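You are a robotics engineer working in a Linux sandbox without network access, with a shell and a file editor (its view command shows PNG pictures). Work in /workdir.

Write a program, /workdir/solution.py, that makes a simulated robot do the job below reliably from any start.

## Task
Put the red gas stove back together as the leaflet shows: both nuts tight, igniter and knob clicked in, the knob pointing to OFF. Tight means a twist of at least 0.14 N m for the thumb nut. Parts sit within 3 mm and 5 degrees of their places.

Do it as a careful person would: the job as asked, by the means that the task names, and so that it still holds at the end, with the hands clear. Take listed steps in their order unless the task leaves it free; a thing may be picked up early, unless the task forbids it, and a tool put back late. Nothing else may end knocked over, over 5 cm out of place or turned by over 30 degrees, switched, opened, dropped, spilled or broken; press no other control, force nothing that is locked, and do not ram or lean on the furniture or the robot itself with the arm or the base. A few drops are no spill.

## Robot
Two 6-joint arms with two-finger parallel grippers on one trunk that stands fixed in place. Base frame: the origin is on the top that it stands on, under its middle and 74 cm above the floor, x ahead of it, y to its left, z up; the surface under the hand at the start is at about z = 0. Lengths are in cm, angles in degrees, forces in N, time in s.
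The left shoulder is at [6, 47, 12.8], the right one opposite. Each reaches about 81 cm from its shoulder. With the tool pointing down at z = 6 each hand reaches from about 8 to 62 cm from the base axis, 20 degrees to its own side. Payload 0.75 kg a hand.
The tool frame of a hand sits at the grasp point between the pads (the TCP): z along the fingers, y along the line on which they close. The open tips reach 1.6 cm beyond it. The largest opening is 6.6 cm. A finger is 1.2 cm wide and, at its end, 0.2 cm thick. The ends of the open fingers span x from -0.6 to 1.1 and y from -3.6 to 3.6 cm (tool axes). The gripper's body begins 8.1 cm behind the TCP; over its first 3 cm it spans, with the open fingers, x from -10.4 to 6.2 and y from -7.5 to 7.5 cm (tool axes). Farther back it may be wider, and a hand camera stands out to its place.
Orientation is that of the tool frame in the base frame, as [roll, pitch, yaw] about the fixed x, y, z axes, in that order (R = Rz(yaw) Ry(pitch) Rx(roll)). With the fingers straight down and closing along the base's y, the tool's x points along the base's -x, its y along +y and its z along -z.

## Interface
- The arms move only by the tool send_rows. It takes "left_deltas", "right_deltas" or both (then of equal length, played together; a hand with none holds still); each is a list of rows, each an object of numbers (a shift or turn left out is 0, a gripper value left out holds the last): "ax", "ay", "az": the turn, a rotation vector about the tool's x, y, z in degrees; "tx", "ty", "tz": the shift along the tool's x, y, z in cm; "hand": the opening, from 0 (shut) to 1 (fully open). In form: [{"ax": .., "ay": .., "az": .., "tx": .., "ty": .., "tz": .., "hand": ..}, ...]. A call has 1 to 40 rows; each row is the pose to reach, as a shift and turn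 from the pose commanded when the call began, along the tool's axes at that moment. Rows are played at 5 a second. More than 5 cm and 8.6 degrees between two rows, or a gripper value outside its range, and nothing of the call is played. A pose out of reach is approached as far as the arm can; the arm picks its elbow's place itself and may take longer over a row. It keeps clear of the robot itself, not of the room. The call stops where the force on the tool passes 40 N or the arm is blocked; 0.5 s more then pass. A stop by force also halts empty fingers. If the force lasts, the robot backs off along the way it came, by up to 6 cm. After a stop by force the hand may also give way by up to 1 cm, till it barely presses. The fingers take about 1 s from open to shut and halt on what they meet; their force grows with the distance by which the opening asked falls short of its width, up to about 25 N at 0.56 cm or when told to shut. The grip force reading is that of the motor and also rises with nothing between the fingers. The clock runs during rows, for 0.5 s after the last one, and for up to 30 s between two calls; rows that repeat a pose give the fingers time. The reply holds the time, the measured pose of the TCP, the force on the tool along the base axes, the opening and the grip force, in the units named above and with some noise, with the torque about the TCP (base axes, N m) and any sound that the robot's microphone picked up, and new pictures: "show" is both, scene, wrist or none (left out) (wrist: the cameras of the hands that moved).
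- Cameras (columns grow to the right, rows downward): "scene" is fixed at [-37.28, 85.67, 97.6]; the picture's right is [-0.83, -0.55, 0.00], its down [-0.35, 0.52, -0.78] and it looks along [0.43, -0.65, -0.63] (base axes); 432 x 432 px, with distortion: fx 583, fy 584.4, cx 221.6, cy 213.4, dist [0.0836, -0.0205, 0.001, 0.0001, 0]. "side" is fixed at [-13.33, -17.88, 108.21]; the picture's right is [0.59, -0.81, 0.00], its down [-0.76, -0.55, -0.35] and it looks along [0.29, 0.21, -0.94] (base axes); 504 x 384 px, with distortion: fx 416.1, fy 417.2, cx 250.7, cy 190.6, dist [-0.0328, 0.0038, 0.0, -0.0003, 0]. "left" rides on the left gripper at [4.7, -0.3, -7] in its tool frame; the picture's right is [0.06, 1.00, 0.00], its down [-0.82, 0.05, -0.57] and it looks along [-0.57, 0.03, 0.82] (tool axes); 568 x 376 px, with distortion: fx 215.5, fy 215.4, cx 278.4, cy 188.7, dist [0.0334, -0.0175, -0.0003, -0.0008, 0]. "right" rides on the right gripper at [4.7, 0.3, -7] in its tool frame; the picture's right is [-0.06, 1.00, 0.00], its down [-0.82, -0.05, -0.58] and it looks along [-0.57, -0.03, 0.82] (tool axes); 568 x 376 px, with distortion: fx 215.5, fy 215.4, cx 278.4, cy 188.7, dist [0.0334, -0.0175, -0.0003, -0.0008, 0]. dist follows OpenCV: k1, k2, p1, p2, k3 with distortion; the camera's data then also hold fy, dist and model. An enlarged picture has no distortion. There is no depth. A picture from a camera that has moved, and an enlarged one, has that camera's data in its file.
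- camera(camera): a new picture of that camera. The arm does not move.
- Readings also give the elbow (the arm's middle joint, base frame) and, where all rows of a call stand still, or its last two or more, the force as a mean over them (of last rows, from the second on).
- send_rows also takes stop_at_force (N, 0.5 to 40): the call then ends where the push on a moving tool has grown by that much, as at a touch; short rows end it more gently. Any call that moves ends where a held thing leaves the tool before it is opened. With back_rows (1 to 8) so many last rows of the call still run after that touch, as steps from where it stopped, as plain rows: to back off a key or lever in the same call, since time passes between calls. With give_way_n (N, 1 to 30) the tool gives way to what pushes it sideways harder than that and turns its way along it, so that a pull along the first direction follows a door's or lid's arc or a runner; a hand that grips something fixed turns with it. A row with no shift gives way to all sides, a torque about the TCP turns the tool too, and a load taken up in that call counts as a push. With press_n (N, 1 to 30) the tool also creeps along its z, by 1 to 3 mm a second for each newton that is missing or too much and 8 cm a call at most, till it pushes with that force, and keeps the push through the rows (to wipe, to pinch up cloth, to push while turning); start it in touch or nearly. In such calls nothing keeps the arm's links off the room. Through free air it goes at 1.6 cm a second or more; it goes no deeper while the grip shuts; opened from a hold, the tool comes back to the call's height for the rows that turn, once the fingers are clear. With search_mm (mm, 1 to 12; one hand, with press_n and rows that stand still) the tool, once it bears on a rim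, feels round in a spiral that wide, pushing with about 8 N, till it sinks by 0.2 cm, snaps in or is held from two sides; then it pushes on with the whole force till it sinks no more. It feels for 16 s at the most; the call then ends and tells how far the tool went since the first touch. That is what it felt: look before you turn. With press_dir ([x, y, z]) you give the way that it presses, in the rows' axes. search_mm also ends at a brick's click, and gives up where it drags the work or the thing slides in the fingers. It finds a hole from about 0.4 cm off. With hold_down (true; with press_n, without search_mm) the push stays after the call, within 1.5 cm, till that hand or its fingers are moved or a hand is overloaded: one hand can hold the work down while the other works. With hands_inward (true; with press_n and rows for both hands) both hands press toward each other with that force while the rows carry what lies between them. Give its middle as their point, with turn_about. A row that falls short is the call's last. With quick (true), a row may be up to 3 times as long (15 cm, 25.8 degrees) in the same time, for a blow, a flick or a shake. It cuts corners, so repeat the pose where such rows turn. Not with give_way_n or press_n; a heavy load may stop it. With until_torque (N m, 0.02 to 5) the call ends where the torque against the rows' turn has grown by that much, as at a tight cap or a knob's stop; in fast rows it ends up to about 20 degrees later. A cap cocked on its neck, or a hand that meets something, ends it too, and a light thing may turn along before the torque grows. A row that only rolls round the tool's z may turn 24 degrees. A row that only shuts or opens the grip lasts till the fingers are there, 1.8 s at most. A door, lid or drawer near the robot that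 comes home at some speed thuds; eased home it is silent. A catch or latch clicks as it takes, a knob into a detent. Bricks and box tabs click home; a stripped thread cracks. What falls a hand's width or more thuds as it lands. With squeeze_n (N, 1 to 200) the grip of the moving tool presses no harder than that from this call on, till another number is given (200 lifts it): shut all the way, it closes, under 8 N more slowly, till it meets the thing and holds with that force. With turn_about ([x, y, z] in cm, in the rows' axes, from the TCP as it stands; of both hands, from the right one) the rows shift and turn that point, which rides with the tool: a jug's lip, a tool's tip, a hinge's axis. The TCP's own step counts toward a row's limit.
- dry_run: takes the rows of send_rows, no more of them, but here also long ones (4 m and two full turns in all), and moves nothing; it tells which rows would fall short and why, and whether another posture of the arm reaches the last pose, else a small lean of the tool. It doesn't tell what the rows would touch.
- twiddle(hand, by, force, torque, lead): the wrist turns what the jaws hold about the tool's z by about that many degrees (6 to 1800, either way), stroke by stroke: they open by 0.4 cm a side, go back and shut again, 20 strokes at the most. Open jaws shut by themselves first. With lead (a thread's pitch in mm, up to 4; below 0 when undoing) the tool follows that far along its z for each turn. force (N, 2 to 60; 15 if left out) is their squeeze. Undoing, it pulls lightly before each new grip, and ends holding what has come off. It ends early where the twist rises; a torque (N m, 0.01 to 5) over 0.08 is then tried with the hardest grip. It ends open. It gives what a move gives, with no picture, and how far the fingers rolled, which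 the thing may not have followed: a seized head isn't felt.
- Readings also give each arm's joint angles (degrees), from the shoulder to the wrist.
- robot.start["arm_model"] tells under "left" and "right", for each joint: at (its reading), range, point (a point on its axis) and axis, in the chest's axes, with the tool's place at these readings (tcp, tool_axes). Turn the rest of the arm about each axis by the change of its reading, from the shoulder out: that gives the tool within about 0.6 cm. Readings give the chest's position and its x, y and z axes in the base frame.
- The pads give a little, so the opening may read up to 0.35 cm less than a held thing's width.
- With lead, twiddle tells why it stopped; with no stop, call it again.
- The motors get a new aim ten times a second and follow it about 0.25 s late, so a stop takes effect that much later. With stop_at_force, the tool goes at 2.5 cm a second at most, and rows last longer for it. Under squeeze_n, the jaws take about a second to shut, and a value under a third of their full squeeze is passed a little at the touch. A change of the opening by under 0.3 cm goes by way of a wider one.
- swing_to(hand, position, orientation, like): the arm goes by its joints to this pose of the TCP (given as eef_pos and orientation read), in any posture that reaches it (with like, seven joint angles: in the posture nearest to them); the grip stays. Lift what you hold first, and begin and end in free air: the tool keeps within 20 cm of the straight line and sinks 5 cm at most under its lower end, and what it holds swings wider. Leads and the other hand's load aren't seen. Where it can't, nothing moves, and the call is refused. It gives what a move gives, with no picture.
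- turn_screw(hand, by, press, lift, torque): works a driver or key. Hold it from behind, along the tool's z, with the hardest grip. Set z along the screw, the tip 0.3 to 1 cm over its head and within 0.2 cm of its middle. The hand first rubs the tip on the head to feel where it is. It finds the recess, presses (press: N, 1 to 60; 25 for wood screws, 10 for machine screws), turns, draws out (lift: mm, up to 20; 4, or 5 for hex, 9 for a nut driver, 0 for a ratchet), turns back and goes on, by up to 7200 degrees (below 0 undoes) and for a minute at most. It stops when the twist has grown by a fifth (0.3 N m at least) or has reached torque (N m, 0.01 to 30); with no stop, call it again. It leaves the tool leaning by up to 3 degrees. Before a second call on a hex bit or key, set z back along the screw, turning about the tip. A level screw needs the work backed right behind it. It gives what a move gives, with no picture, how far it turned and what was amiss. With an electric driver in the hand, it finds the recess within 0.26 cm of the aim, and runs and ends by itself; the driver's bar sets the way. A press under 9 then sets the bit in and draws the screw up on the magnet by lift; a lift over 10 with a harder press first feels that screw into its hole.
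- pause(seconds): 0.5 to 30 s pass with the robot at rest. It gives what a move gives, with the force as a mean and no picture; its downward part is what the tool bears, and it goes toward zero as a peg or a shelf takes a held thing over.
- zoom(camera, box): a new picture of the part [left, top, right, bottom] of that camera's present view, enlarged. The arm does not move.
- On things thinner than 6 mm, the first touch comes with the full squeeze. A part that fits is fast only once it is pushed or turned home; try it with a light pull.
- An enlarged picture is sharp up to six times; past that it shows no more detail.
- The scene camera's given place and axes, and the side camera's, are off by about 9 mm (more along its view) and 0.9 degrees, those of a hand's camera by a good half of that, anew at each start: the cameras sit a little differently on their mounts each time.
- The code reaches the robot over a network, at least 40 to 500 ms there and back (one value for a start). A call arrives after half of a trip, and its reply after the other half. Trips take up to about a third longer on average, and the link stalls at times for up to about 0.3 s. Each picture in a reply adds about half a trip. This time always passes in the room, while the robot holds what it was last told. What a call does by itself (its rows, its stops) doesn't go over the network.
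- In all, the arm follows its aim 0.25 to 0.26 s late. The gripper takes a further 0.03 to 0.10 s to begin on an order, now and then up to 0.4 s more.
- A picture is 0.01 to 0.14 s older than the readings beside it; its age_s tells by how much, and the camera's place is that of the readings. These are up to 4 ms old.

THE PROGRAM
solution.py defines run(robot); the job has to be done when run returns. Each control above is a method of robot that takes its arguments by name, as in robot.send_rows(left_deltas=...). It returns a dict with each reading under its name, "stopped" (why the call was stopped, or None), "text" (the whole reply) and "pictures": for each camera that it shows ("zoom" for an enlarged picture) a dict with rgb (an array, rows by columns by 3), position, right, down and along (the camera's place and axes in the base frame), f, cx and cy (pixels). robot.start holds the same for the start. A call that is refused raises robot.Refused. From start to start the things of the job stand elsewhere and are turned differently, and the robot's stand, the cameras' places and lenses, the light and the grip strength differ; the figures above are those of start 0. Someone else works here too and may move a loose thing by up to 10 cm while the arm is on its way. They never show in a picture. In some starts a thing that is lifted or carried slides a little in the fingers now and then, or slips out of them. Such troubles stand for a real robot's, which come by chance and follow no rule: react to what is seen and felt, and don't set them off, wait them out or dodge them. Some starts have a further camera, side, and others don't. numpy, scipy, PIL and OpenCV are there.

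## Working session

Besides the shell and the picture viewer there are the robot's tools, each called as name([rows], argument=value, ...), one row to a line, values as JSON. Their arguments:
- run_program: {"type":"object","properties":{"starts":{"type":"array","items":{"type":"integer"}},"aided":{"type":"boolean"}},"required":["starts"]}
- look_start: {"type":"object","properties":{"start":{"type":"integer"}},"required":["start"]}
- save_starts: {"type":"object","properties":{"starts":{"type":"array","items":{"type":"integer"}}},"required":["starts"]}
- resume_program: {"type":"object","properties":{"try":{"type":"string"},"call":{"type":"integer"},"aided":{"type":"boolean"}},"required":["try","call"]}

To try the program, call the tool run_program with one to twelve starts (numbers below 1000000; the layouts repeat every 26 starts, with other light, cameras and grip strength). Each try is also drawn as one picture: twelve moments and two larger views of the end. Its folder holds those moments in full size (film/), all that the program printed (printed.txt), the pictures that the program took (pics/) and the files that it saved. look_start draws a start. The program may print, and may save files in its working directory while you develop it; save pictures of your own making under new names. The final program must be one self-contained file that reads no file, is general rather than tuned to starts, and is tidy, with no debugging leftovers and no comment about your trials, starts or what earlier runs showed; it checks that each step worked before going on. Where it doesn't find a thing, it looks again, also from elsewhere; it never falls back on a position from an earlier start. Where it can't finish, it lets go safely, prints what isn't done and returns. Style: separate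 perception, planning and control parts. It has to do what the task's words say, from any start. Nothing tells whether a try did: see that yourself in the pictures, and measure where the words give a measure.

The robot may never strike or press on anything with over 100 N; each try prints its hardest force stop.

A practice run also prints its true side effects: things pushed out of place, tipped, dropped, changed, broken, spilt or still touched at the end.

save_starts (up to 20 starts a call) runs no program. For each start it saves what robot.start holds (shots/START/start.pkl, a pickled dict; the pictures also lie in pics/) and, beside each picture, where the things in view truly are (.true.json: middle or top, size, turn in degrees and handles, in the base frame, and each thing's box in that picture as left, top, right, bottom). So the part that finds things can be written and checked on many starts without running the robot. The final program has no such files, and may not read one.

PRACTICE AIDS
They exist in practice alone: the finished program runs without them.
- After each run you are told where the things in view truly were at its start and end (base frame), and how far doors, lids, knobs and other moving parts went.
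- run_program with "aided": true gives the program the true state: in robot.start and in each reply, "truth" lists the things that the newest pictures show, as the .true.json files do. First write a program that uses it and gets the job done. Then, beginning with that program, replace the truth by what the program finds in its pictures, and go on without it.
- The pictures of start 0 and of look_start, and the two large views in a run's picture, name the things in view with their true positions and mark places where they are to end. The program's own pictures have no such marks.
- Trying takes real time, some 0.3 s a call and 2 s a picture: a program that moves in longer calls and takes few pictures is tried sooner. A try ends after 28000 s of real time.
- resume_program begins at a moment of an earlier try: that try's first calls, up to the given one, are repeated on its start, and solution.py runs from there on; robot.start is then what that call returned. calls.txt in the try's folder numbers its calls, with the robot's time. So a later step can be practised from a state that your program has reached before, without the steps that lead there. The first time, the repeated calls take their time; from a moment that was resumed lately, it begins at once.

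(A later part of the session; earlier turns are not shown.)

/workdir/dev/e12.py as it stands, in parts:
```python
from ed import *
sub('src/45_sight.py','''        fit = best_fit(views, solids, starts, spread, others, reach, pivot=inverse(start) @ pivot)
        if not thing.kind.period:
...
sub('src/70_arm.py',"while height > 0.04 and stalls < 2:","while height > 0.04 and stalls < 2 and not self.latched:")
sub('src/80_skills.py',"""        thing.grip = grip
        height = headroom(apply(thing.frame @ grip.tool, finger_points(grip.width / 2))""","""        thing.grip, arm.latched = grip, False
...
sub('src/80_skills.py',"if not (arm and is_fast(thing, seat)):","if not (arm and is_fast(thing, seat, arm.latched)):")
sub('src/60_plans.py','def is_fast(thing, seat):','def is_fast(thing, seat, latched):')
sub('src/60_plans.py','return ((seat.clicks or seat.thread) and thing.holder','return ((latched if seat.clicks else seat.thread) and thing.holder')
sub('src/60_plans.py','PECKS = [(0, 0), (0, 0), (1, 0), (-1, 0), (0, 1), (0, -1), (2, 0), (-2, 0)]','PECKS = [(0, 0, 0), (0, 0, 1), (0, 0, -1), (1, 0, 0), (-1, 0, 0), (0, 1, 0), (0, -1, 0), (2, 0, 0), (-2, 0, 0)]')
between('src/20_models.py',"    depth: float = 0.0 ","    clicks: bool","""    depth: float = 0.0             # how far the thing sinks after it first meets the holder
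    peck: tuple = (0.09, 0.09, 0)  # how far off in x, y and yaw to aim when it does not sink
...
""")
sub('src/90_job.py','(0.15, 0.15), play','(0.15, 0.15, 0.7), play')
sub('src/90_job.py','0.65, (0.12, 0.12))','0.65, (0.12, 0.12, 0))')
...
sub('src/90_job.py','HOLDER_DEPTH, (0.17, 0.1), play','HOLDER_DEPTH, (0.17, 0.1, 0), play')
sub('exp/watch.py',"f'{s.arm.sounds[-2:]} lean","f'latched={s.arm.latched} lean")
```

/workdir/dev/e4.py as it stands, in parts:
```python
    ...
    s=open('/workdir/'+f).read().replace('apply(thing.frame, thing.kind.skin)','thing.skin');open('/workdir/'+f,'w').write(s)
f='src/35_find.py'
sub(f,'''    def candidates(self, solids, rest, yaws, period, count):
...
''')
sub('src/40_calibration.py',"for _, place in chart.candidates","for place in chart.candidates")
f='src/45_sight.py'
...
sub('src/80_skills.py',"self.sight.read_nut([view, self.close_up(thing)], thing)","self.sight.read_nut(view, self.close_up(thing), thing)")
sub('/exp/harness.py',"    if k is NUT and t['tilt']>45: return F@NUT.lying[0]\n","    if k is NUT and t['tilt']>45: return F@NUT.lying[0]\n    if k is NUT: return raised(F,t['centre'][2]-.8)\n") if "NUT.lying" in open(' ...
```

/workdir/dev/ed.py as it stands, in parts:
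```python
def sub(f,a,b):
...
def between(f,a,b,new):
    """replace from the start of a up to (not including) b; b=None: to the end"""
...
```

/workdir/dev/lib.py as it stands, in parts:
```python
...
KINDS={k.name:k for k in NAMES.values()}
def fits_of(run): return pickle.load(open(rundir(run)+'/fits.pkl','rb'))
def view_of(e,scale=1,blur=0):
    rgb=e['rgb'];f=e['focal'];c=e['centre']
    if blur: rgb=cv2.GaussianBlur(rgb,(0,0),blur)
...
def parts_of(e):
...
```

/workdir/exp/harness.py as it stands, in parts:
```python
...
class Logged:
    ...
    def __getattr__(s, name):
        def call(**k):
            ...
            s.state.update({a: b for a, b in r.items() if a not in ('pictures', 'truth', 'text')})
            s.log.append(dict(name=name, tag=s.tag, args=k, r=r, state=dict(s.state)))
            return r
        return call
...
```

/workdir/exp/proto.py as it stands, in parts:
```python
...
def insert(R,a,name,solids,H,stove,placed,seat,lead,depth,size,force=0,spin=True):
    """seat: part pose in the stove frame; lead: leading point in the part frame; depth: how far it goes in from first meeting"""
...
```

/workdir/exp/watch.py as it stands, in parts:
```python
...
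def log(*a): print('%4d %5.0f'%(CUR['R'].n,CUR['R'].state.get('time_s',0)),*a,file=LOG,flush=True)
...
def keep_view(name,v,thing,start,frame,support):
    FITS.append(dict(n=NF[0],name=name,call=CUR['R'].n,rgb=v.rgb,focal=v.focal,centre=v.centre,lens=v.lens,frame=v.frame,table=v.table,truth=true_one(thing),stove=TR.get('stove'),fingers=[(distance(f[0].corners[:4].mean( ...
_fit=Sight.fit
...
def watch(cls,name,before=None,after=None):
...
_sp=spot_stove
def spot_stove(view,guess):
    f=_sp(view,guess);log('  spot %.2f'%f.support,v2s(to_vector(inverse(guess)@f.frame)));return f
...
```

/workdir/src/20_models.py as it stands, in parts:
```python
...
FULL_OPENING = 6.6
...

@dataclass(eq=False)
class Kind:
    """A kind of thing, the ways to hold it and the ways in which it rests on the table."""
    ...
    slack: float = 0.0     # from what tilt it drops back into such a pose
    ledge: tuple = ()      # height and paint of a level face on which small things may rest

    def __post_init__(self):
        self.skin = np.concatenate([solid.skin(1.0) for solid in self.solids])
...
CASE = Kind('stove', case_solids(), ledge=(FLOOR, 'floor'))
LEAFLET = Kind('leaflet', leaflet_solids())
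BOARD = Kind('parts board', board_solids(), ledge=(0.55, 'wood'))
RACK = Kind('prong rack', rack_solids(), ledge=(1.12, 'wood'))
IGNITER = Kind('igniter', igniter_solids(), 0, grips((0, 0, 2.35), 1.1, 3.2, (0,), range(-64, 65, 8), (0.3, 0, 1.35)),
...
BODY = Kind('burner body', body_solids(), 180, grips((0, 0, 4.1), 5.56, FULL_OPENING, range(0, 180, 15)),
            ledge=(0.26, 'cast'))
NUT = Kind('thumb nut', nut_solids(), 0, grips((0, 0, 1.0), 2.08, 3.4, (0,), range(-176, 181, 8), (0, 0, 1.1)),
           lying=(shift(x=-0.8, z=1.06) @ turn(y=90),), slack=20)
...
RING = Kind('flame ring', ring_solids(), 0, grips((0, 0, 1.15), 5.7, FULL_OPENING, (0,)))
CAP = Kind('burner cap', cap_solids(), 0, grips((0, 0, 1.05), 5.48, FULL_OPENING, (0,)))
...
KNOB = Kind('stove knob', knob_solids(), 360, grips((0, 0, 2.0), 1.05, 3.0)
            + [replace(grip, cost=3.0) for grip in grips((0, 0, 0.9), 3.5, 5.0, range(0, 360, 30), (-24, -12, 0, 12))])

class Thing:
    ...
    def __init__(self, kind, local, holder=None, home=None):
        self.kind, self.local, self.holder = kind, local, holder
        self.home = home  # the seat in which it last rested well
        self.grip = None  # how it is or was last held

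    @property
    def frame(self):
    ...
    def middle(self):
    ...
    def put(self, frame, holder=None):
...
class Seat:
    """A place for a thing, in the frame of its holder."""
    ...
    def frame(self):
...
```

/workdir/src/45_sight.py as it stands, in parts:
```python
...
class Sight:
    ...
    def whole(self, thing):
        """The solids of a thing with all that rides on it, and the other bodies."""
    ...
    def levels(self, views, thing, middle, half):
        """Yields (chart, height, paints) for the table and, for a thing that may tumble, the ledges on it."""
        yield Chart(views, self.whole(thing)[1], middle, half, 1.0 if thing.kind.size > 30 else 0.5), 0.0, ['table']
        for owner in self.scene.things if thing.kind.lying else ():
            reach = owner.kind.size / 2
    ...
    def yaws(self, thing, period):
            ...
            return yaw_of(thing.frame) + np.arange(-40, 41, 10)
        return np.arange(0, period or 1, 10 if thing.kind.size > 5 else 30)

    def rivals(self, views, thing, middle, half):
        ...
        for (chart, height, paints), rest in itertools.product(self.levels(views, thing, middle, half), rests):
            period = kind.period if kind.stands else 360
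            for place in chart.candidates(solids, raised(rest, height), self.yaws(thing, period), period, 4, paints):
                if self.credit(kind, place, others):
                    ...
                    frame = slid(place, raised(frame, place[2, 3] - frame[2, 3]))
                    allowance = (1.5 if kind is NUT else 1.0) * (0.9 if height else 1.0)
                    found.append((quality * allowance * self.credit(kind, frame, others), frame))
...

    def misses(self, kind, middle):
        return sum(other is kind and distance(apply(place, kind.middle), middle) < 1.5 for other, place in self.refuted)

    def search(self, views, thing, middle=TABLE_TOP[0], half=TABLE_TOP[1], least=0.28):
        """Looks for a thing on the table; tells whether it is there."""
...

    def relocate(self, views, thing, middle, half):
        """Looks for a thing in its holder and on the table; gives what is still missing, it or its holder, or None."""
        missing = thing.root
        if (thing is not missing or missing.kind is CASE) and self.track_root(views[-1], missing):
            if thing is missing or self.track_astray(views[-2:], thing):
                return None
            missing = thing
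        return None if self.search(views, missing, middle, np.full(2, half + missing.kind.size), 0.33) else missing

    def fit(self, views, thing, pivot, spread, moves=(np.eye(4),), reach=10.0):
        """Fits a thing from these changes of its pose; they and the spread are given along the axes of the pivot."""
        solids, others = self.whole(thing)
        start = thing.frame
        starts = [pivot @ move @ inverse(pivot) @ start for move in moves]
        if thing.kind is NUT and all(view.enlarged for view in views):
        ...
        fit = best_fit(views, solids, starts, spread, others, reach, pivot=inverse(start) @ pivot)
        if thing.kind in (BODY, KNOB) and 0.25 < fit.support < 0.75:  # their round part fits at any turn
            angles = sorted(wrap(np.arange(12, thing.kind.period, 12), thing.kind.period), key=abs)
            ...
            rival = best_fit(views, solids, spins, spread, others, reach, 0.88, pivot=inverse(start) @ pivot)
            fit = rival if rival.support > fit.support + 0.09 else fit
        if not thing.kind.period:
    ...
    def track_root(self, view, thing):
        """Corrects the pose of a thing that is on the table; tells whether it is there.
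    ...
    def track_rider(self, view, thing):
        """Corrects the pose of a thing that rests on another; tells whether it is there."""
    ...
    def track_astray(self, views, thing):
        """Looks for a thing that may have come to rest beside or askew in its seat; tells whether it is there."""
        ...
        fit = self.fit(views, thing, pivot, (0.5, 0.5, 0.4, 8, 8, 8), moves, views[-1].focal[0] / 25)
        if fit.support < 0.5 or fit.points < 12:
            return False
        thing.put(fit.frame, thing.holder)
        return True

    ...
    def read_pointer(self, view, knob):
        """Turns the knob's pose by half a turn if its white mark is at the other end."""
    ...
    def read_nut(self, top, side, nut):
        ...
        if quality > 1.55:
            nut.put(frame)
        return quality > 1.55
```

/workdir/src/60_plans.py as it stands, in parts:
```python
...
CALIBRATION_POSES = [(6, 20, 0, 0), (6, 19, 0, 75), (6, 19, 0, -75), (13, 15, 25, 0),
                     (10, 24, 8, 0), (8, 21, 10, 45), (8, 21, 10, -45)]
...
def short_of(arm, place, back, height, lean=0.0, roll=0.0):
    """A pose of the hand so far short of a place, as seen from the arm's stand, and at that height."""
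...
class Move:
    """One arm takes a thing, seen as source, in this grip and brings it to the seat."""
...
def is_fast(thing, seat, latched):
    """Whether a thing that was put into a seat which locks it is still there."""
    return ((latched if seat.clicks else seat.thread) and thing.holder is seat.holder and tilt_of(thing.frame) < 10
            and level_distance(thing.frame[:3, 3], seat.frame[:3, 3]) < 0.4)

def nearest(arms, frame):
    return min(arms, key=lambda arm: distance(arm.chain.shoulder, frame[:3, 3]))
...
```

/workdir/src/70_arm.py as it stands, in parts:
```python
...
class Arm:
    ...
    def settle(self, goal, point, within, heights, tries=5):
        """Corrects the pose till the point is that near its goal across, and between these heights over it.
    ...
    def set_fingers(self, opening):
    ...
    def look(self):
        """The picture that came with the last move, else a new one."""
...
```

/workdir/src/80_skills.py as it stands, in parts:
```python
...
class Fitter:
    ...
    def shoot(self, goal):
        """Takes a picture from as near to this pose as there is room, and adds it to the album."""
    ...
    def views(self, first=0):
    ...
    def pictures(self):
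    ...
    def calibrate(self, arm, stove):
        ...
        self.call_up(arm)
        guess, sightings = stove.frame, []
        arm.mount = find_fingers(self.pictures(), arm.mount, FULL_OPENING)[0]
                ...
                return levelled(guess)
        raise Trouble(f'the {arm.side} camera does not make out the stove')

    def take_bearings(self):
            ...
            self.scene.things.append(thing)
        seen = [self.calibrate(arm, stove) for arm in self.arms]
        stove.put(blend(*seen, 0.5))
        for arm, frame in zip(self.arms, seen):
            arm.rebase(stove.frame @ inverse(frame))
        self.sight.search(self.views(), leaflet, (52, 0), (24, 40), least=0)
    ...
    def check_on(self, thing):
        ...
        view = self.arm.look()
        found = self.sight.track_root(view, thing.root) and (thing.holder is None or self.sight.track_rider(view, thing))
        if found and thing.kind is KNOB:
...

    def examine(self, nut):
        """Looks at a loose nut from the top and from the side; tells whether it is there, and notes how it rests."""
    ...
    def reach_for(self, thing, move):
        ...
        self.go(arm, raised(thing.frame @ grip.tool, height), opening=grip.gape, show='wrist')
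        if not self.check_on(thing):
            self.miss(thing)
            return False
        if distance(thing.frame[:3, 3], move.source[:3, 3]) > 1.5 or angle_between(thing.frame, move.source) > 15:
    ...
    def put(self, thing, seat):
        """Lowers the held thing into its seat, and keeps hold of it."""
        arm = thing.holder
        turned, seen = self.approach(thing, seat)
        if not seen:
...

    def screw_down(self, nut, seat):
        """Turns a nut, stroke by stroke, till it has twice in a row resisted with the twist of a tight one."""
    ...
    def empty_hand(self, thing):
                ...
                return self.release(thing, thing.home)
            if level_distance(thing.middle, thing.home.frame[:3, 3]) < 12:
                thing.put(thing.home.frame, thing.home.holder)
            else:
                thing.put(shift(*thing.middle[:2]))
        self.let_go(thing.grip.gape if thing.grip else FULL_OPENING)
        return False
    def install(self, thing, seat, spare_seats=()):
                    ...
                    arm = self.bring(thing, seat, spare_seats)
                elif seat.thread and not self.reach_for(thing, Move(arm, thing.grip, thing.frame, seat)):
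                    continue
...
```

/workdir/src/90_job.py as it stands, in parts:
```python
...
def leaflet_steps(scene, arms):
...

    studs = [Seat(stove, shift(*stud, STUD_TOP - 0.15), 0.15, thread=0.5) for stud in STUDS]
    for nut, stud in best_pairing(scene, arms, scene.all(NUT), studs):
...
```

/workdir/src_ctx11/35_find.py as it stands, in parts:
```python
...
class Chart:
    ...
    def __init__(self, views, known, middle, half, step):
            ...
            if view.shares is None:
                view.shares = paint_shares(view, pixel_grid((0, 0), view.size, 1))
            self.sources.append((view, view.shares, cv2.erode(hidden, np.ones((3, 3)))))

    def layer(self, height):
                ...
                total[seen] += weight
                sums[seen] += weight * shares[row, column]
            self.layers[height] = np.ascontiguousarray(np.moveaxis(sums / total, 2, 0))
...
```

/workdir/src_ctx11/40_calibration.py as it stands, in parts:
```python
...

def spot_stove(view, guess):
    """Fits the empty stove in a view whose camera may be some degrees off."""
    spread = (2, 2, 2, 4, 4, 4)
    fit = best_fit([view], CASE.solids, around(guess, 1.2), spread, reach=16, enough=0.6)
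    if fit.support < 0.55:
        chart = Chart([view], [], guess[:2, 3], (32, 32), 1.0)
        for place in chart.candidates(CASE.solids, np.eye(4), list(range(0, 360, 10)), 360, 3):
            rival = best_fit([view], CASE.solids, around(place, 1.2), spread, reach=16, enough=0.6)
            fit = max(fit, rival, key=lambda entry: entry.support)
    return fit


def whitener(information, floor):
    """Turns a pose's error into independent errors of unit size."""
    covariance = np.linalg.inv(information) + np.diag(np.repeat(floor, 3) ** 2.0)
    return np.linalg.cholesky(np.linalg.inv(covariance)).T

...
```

View /workdir/view/a.png

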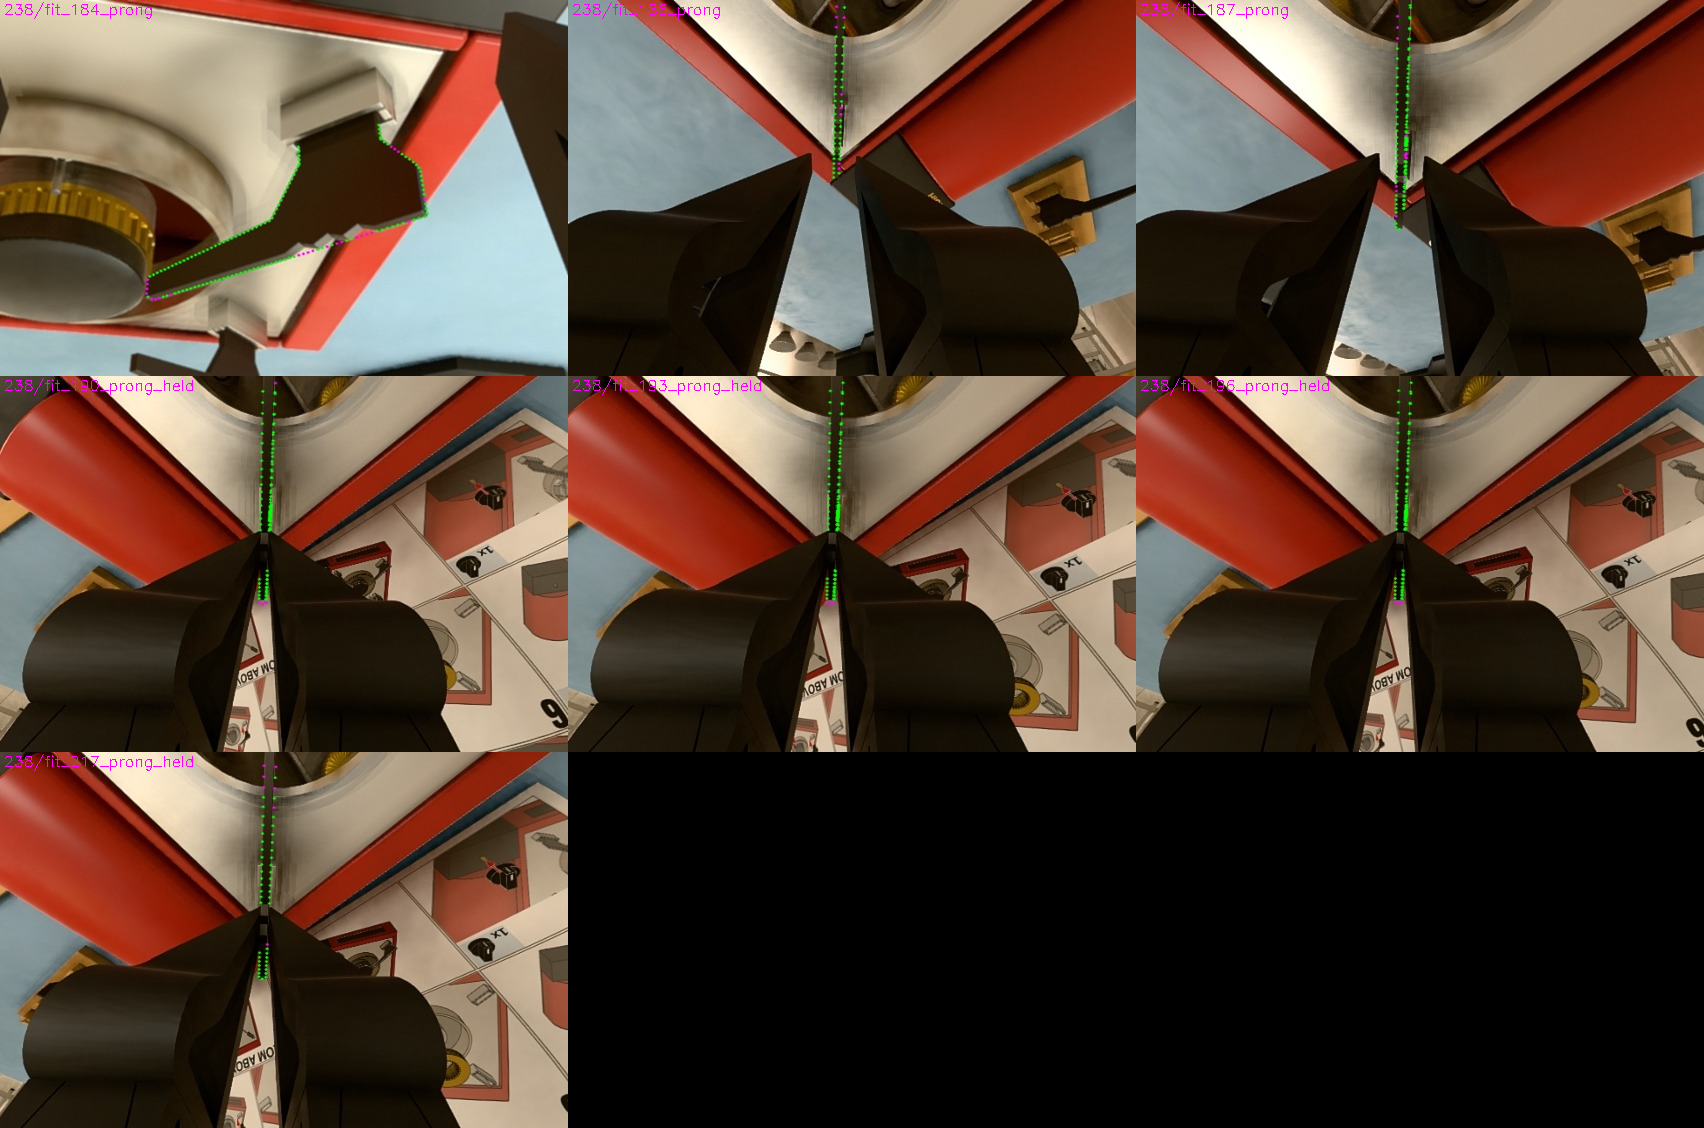

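```bash
cd /workdir/dev && cat > e13.py <<'EOF'
from ed import *
# memory
sub('src/35_find.py',"                view.shares = paint_shares(view, pixel_grid((0, 0), view.size, 1))\n","                view.shares = (255 * paint_shares(view, pixel_grid((0, 0), view.size, 1))).astype(np.uint8)\n")
sub('src/35_find.py',"sums[seen] += weight * shares[row, column]","sums[seen] += weight / 255 * shares[row, column]")
sub('exp/harness.py',"            s.log.append(dict(name=name, tag=s.tag, args=k, r=r, state=dict(s.state)))\n","""            slim = {c: {a: b for a, b in p.items() if a != 'rgb' or s.tag.startswith('keep')} for c, p in (r.get('pictures') or {}).items()}
            s.log.append(dict(name=name, tag=s.tag, args=k, r=dict(r, pictures=slim), state=dict(s.state)))
""")
sub('exp/watch.py',"rgb=v.rgb,focal","png=cv2.imencode('.jpg',v.rgb,[1,97])[1],focal")
sub('dev/lib.py',"    rgb=e['rgb'];f=e['focal']","    rgb=e['rgb'] if 'rgb' in e else cv2.imdecode(e['png'],1);f=e['focal']")
# the stove's turn
between('src/40_calibration.py','def spot_stove','def whitener','''def spot_stove(view, guess):
    """Fits the empty stove in a view whose camera may be some degrees off. Its well looks alike from all sides."""
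    def merit(fit):
        return fit.support * coverage(view, CASE.solids, fit.frame, [])[1]

    spread = (2, 2, 2, 4, 4, 4)
    best = best_fit([view], CASE.solids, around(guess, 1.2), spread, reach=16, enough=0.6)
    if best.support < 0.55:
        chart = Chart([view], [], guess[:2, 3], (32, 32), 1.0)
        for place in chart.candidates(CASE.solids, np.eye(4), list(range(0, 360, 10)), 360, 3):
            best = max(best, best_fit([view], CASE.solids, around(place, 1.2), spread, reach=16, enough=0.6), key=merit)
    rival = max((fit_pose([view], CASE.solids, best.frame @ turn(z=yaw), spread) for yaw in (90, 180, 270)), key=merit)
    return rival if merit(rival) > merit(best) + 0.04 else best


''')
between('src/80_skills.py',"        guess, sightings = stove.frame, []","        raise Trouble(f'the {arm.side} camera does not",'''        arm.mount, sightings = find_fingers(self.pictures(), arm.mount, FULL_OPENING)[0], []
        for stance in CALIBRATION_POSES:
            self.shoot(short_of(arm, stove.frame[:3, 3], *stance))
            view = arm.look()
            fit = spot_stove(view, stove.frame)
            if fit.support > 0.5:
                if angle_between(fit.frame, stove.frame) > 30:
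                    sightings.clear()
                sightings.append((arm.joints.copy(), inverse(view.frame) @ fit.frame, fit))
                stove.put(raised(levelled(fit.frame), -fit.frame[2, 3]))
            if len(sightings) == 4:
                mount, finger_fit = find_fingers(self.pictures(), arm.mount, FULL_OPENING)
                arm.offsets, arm.mount, seen = calibrate(arm.chain, mount, finger_fit, sightings, stove.frame)
                stove.put(levelled(seen))
                return stove.frame
''')
sub('src/80_skills.py',"""        seen = [self.calibrate(arm, stove) for arm in self.arms]
""","""        seen = [self.calibrate(arm, stove) for arm in self.arms]
        if angle_between(*seen) > 15:
            raise Trouble('the two cameras disagree on how the stove stands')
""")
# lookalikes
sub('src/20_models.py',"""    ledge: tuple = ()      # height and paint of a level face on which small things may rest
""","""    ledge: tuple = ()      # height and paint of a level face on which small things may rest
    lookalikes: list = ()  # changes of its pose after which many of its edges still fit
""")
sub('src/20_models.py','''@dataclass(eq=False)
class Kind:''','''def spins(period):
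    """Small steps all round the vertical, the least turns first."""
    return [turn(z=angle) for angle in sorted(wrap(np.arange(12, period, 12), period), key=abs)]


@dataclass(eq=False)
class Kind:''')
sub('src/20_models.py',"ledge=(0.55, 'wood'))","ledge=(0.55, 'wood'), lookalikes=[shift(-12) @ turn(z=180)])")
sub('src/20_models.py',"ledge=(1.12, 'wood'))","ledge=(1.12, 'wood'), lookalikes=[shift(x) @ turn(z=180) for x in (2, 0)])")
sub('src/20_models.py',"ledge=(0.26, 'cast'))","ledge=(0.26, 'cast'), lookalikes=spins(180))")
sub('src/20_models.py',"range(0, 360, 30), (-24, -12, 0, 12))])","range(0, 360, 30), (-24, -12, 0, 12))],\n            lookalikes=spins(360))")
between('src/45_sight.py',"        if thing.kind in (BODY, KNOB) and","            fit = rival if","""        if thing.kind.lookalikes and 0.25 < fit.support < 0.75:
            starts = [fit.frame @ change for change in thing.kind.lookalikes]
            rival = best_fit(views, solids, starts, spread, others, reach, 0.88, pivot=inverse(start) @ pivot)
""")
sub('src/45_sight.py',"        return np.arange(0, period or 1, 10 if thing.kind.size > 5 else 30)","        return np.arange(0, period or 1, 10)")
sub('src/45_sight.py',"            period = kind.period if kind.stands else 360\n","            period = 0 if kind is KNOB else kind.period if kind.stands else 360\n")
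sub('src/45_sight.py',"allowance = (1.5 if kind is NUT else 1.0)","allowance = (1.5 if kind in (NUT, KNOB) else 1.0)")
# relocating
between('src/45_sight.py',"    def relocate","    def fit(",'''    def relocate(self, views, thing, middle, half):
        """Looks for a thing in its holder and on the table; gives what is still missing, it or its holder, or None."""
        def turns_up(wanted):
            return self.search(views, wanted, middle, np.full(2, half + wanted.kind.size), 0.33)

        root = thing.root
        found = root.kind is not CASE and turns_up(root)
        if not found and (root is not thing or root.kind is CASE):
            found = self.track_root(views[-1], root) or (root.kind is CASE and turns_up(root))
        if not found:
            return root
        return None if thing is root or self.track_astray(views[-2:], thing) or turns_up(thing) else thing

''')
sub('src/45_sight.py',"""    def misses(self, kind, middle):
""","""    def refute(self, thing):
        self.refuted.append((thing.kind, thing.frame))

    def misses(self, kind, middle):
""")
sub('src/45_sight.py',"""        if fit.support < 0.5 or fit.points < 12:
            return False
        thing.put(fit.frame, thing.holder)
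""","""        shares = [coverage(view, thing.kind.solids, fit.frame, self.whole(thing)[1])[1] for view in views]
        if fit.support < 0.5 or fit.points < 12 or max(shares) < 0.3:
            return False
        thing.put(fit.frame, thing.holder)
""")
sub('src/45_sight.py',"for owner in self.scene.things if thing.kind.lying else ():","for owner in self.scene.things if thing.kind.size < 10 else ():")
sub('src/45_sight.py','for a thing that may tumble, the ledges','for a small thing, the ledges')
between('src/80_skills.py',"        found = self.sight.track_root(view, thing.root) and","    def examine",'''        if not self.sight.track_root(view, thing.root):
            self.sight.refute(thing.root)
            return False
        if thing.kind is KNOB:
            self.sight.read_pointer(view, thing)
        return thing.holder is None or self.sight.track_rider(view, thing)

''')
sub('src/80_skills.py',"""        if not self.check_on(thing):
            self.miss(thing)
""","""        if not self.check_on(thing):
            self.look_round(thing)
""")
sub('src/80_skills.py',"""                self.miss(thing)
                continue""","""                self.sight.refute(thing)
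                self.look_round(thing)
                continue""")
# dropped over the seat
sub('src/20_models.py',"""        self.home = home  # the seat in which it last rested well
        self.grip = None  # how it is or was last held
""","""        self.home = home    # the seat in which it last rested well
        self.target = None  # the seat to which it was last being brought
        self.grip = None    # how it is or was last held
""")
sub('src/80_skills.py',"""        arm = thing.holder
        turned, seen = self.approach""","""        arm, thing.target = thing.holder, seat
        turned, seen = self.approach""")
sub('src/80_skills.py',"""            if level_distance(thing.middle, thing.home.frame[:3, 3]) < 12:
                thing.put(thing.home.frame, thing.home.holder)
            else:
                thing.put(shift(*thing.middle[:2]))
""","""            seat = likeliest_rest(thing)
            thing.put(seat.frame, seat.holder)
""")
sub('src/60_plans.py',"def nearest(arms, frame):",'''def likeliest_rest(thing):
    """Where a thing that has left the hand is looked for first: in the seat below it, else on the table."""
    def gap(seat):
        return level_distance(thing.middle, seat.frame[:3, 3])

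    seat = min(thing.home, thing.target or thing.home, key=gap)
    return seat if gap(seat) < 12 else Seat(None, shift(*thing.middle[:2]))


def nearest(arms, frame):''')
# nuts
sub('src/90_job.py',"0.15, thread=0.5)","0.15, play=11, thread=0.5)")
sub('src/60_plans.py',"and tilt_of(thing.frame) < 10","and tilt_of(thing.frame) < 15")
sub('src/45_sight.py',"            nut.put(frame)\n","            nut.put(raised(frame, max(-apply(frame, NUT.skin)[:, 2].min(), 0)))\n")
sub('src/80_skills.py',"    def screw_down(self, nut, seat):",'''    def take_again(self, arm, nut, seat):
        """Grips a nut that is on its stud, and centres it there; tells whether it was found."""
        nut.put(levelled(nut.frame), nut.holder)
        if not self.reach_for(nut, Move(arm, nut.grip, nut.frame, seat)):
            return False
        arm.set_fingers(0)
        nut.local[:2, 3] = seat.local[:2, 3]
        arm.settle(nut.frame @ nut.grip.tool, nut.grip.pad, 0.08, (-0.2, 0.2), tries=3)
        return True

    def screw_down(self, nut, seat):''')
sub('src/80_skills.py',"not self.reach_for(thing, Move(arm, thing.grip, thing.frame, seat)):","not self.take_again(arm, thing, seat):")
EOF
python3 e13.py && cd .. && cat src/*.py > /tmp/s.py && python3 -m py_compile /tmp/s.py && grep -n "\.miss(" src/*.py exp/watch.py; python3 - <<'EOF'
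import sys;sys.path.insert(0,'/workdir/dev')
from lib import *
print({k:round(v.size,1) for k,v in KINDS.items()})
EOF
```

```text
{'stove': np.float64(37.9), 'burner body': np.float64(15.4), 'drip plate': np.float64(26.2), 'flame ring': np.float64(6.0), 'burner cap': np.float64(5.8), 'pan prong': np.float64(9.1), 'igniter': np.float64(5.5), 'stove knob': np.float64(4.6), 'thumb nut': np.float64(2.6), 'prong rack': np.float64(17.6), 'parts board': np.float64(17.7), 'leaflet': np.float64(51.5)}
```

```bash
cd /workdir/dev && python3 - <<'EOF'
from ed import *
sub('src/45_sight.py',"if thing.kind.size < 10 else ():","if thing.grip and thing.kind.size < 10 else ():")
sub('src/45_sight.py','for a small thing, the ledges on it','for a small thing once handled, the ledges')
EOF
cat > p5.py <<'EOF'
from lib import *
import collections
R=collections.defaultdict(list)
for run in sorted(glob.glob('/workdir/runs/02[67]_start*')):
    try: F=fits_of(run.split('/')[-1])
    except Exception: continue
    for e in F:
        me=[t for t in e['things'] if t[2]][0];k=KINDS[me[0]]
        if 'held' in e['name'] or k in (CASE,BOARD,RACK) or e['name'] in('nuttop','nutside') or e['fit'][2,3]<.7 or e['support']<.5: continue
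        if len(R[me[0]])>150: continue
        v=view_of(e);v.table=e['table'];O=parts_of(e)[1]
        R[me[0]].append(coverage(v,k.solids,e['fit'],O)[1])
        if k is RING:
            O2=O+[(k.solids,e['fit'])];f=fit_pose([v],CAP.solids,raised(e['fit'],1.08),(.5,.5,.4,8,8,8),O2,v.focal[0]/25)
            R['no cap'].append(coverage(v,CAP.solids,f.frame,O2)[1]);R['no cap support'].append(f.support)
        if k is BODY and len(R['no ring'])<30:
            O2=O+[(k.solids,e['fit'])];f=fit_pose([v],RING.solids,raised(e['fit'],4.15),(.5,.5,.4,8,8,8),O2,v.focal[0]/25)
            R['no ring'].append(coverage(v,RING.solids,f.frame,O2)[1]);R['no ring support'].append(f.support)
for k,v in R.items(): print(k,len(v),np.percentile(v,[0,5,25,50,95,100]).round(2))
EOF
OMP_NUM_THREADS=1 python3 p5.py
```

```text
igniter 36 [0.82 0.86 0.91 0.94 0.97 0.97]
burner body 40 [0.24 0.28 0.4  0.5  0.83 0.9 ]
no ring 30 [0. 0. 0. 0. 0. 0.]
no ring support 30 [0.15 0.17 0.28 0.32 0.44 0.46]
thumb nut 151 [0.41 0.61 0.74 0.78 0.84 0.87]
drip plate 151 [0.35 0.54 0.78 0.89 0.96 0.99]
flame ring 40 [0.25 0.39 0.47 0.9  0.96 0.97]
no cap 40 [0.03 0.05 0.07 0.13 0.19 0.2 ]
no cap support 40 [0.04 0.07 0.24 0.28 0.42 0.48]
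burner cap 44 [0.14 0.19 0.31 0.6  0.84 0.94]
pan prong 151 [0.03 0.08 0.29 0.42 0.81 0.92]
```

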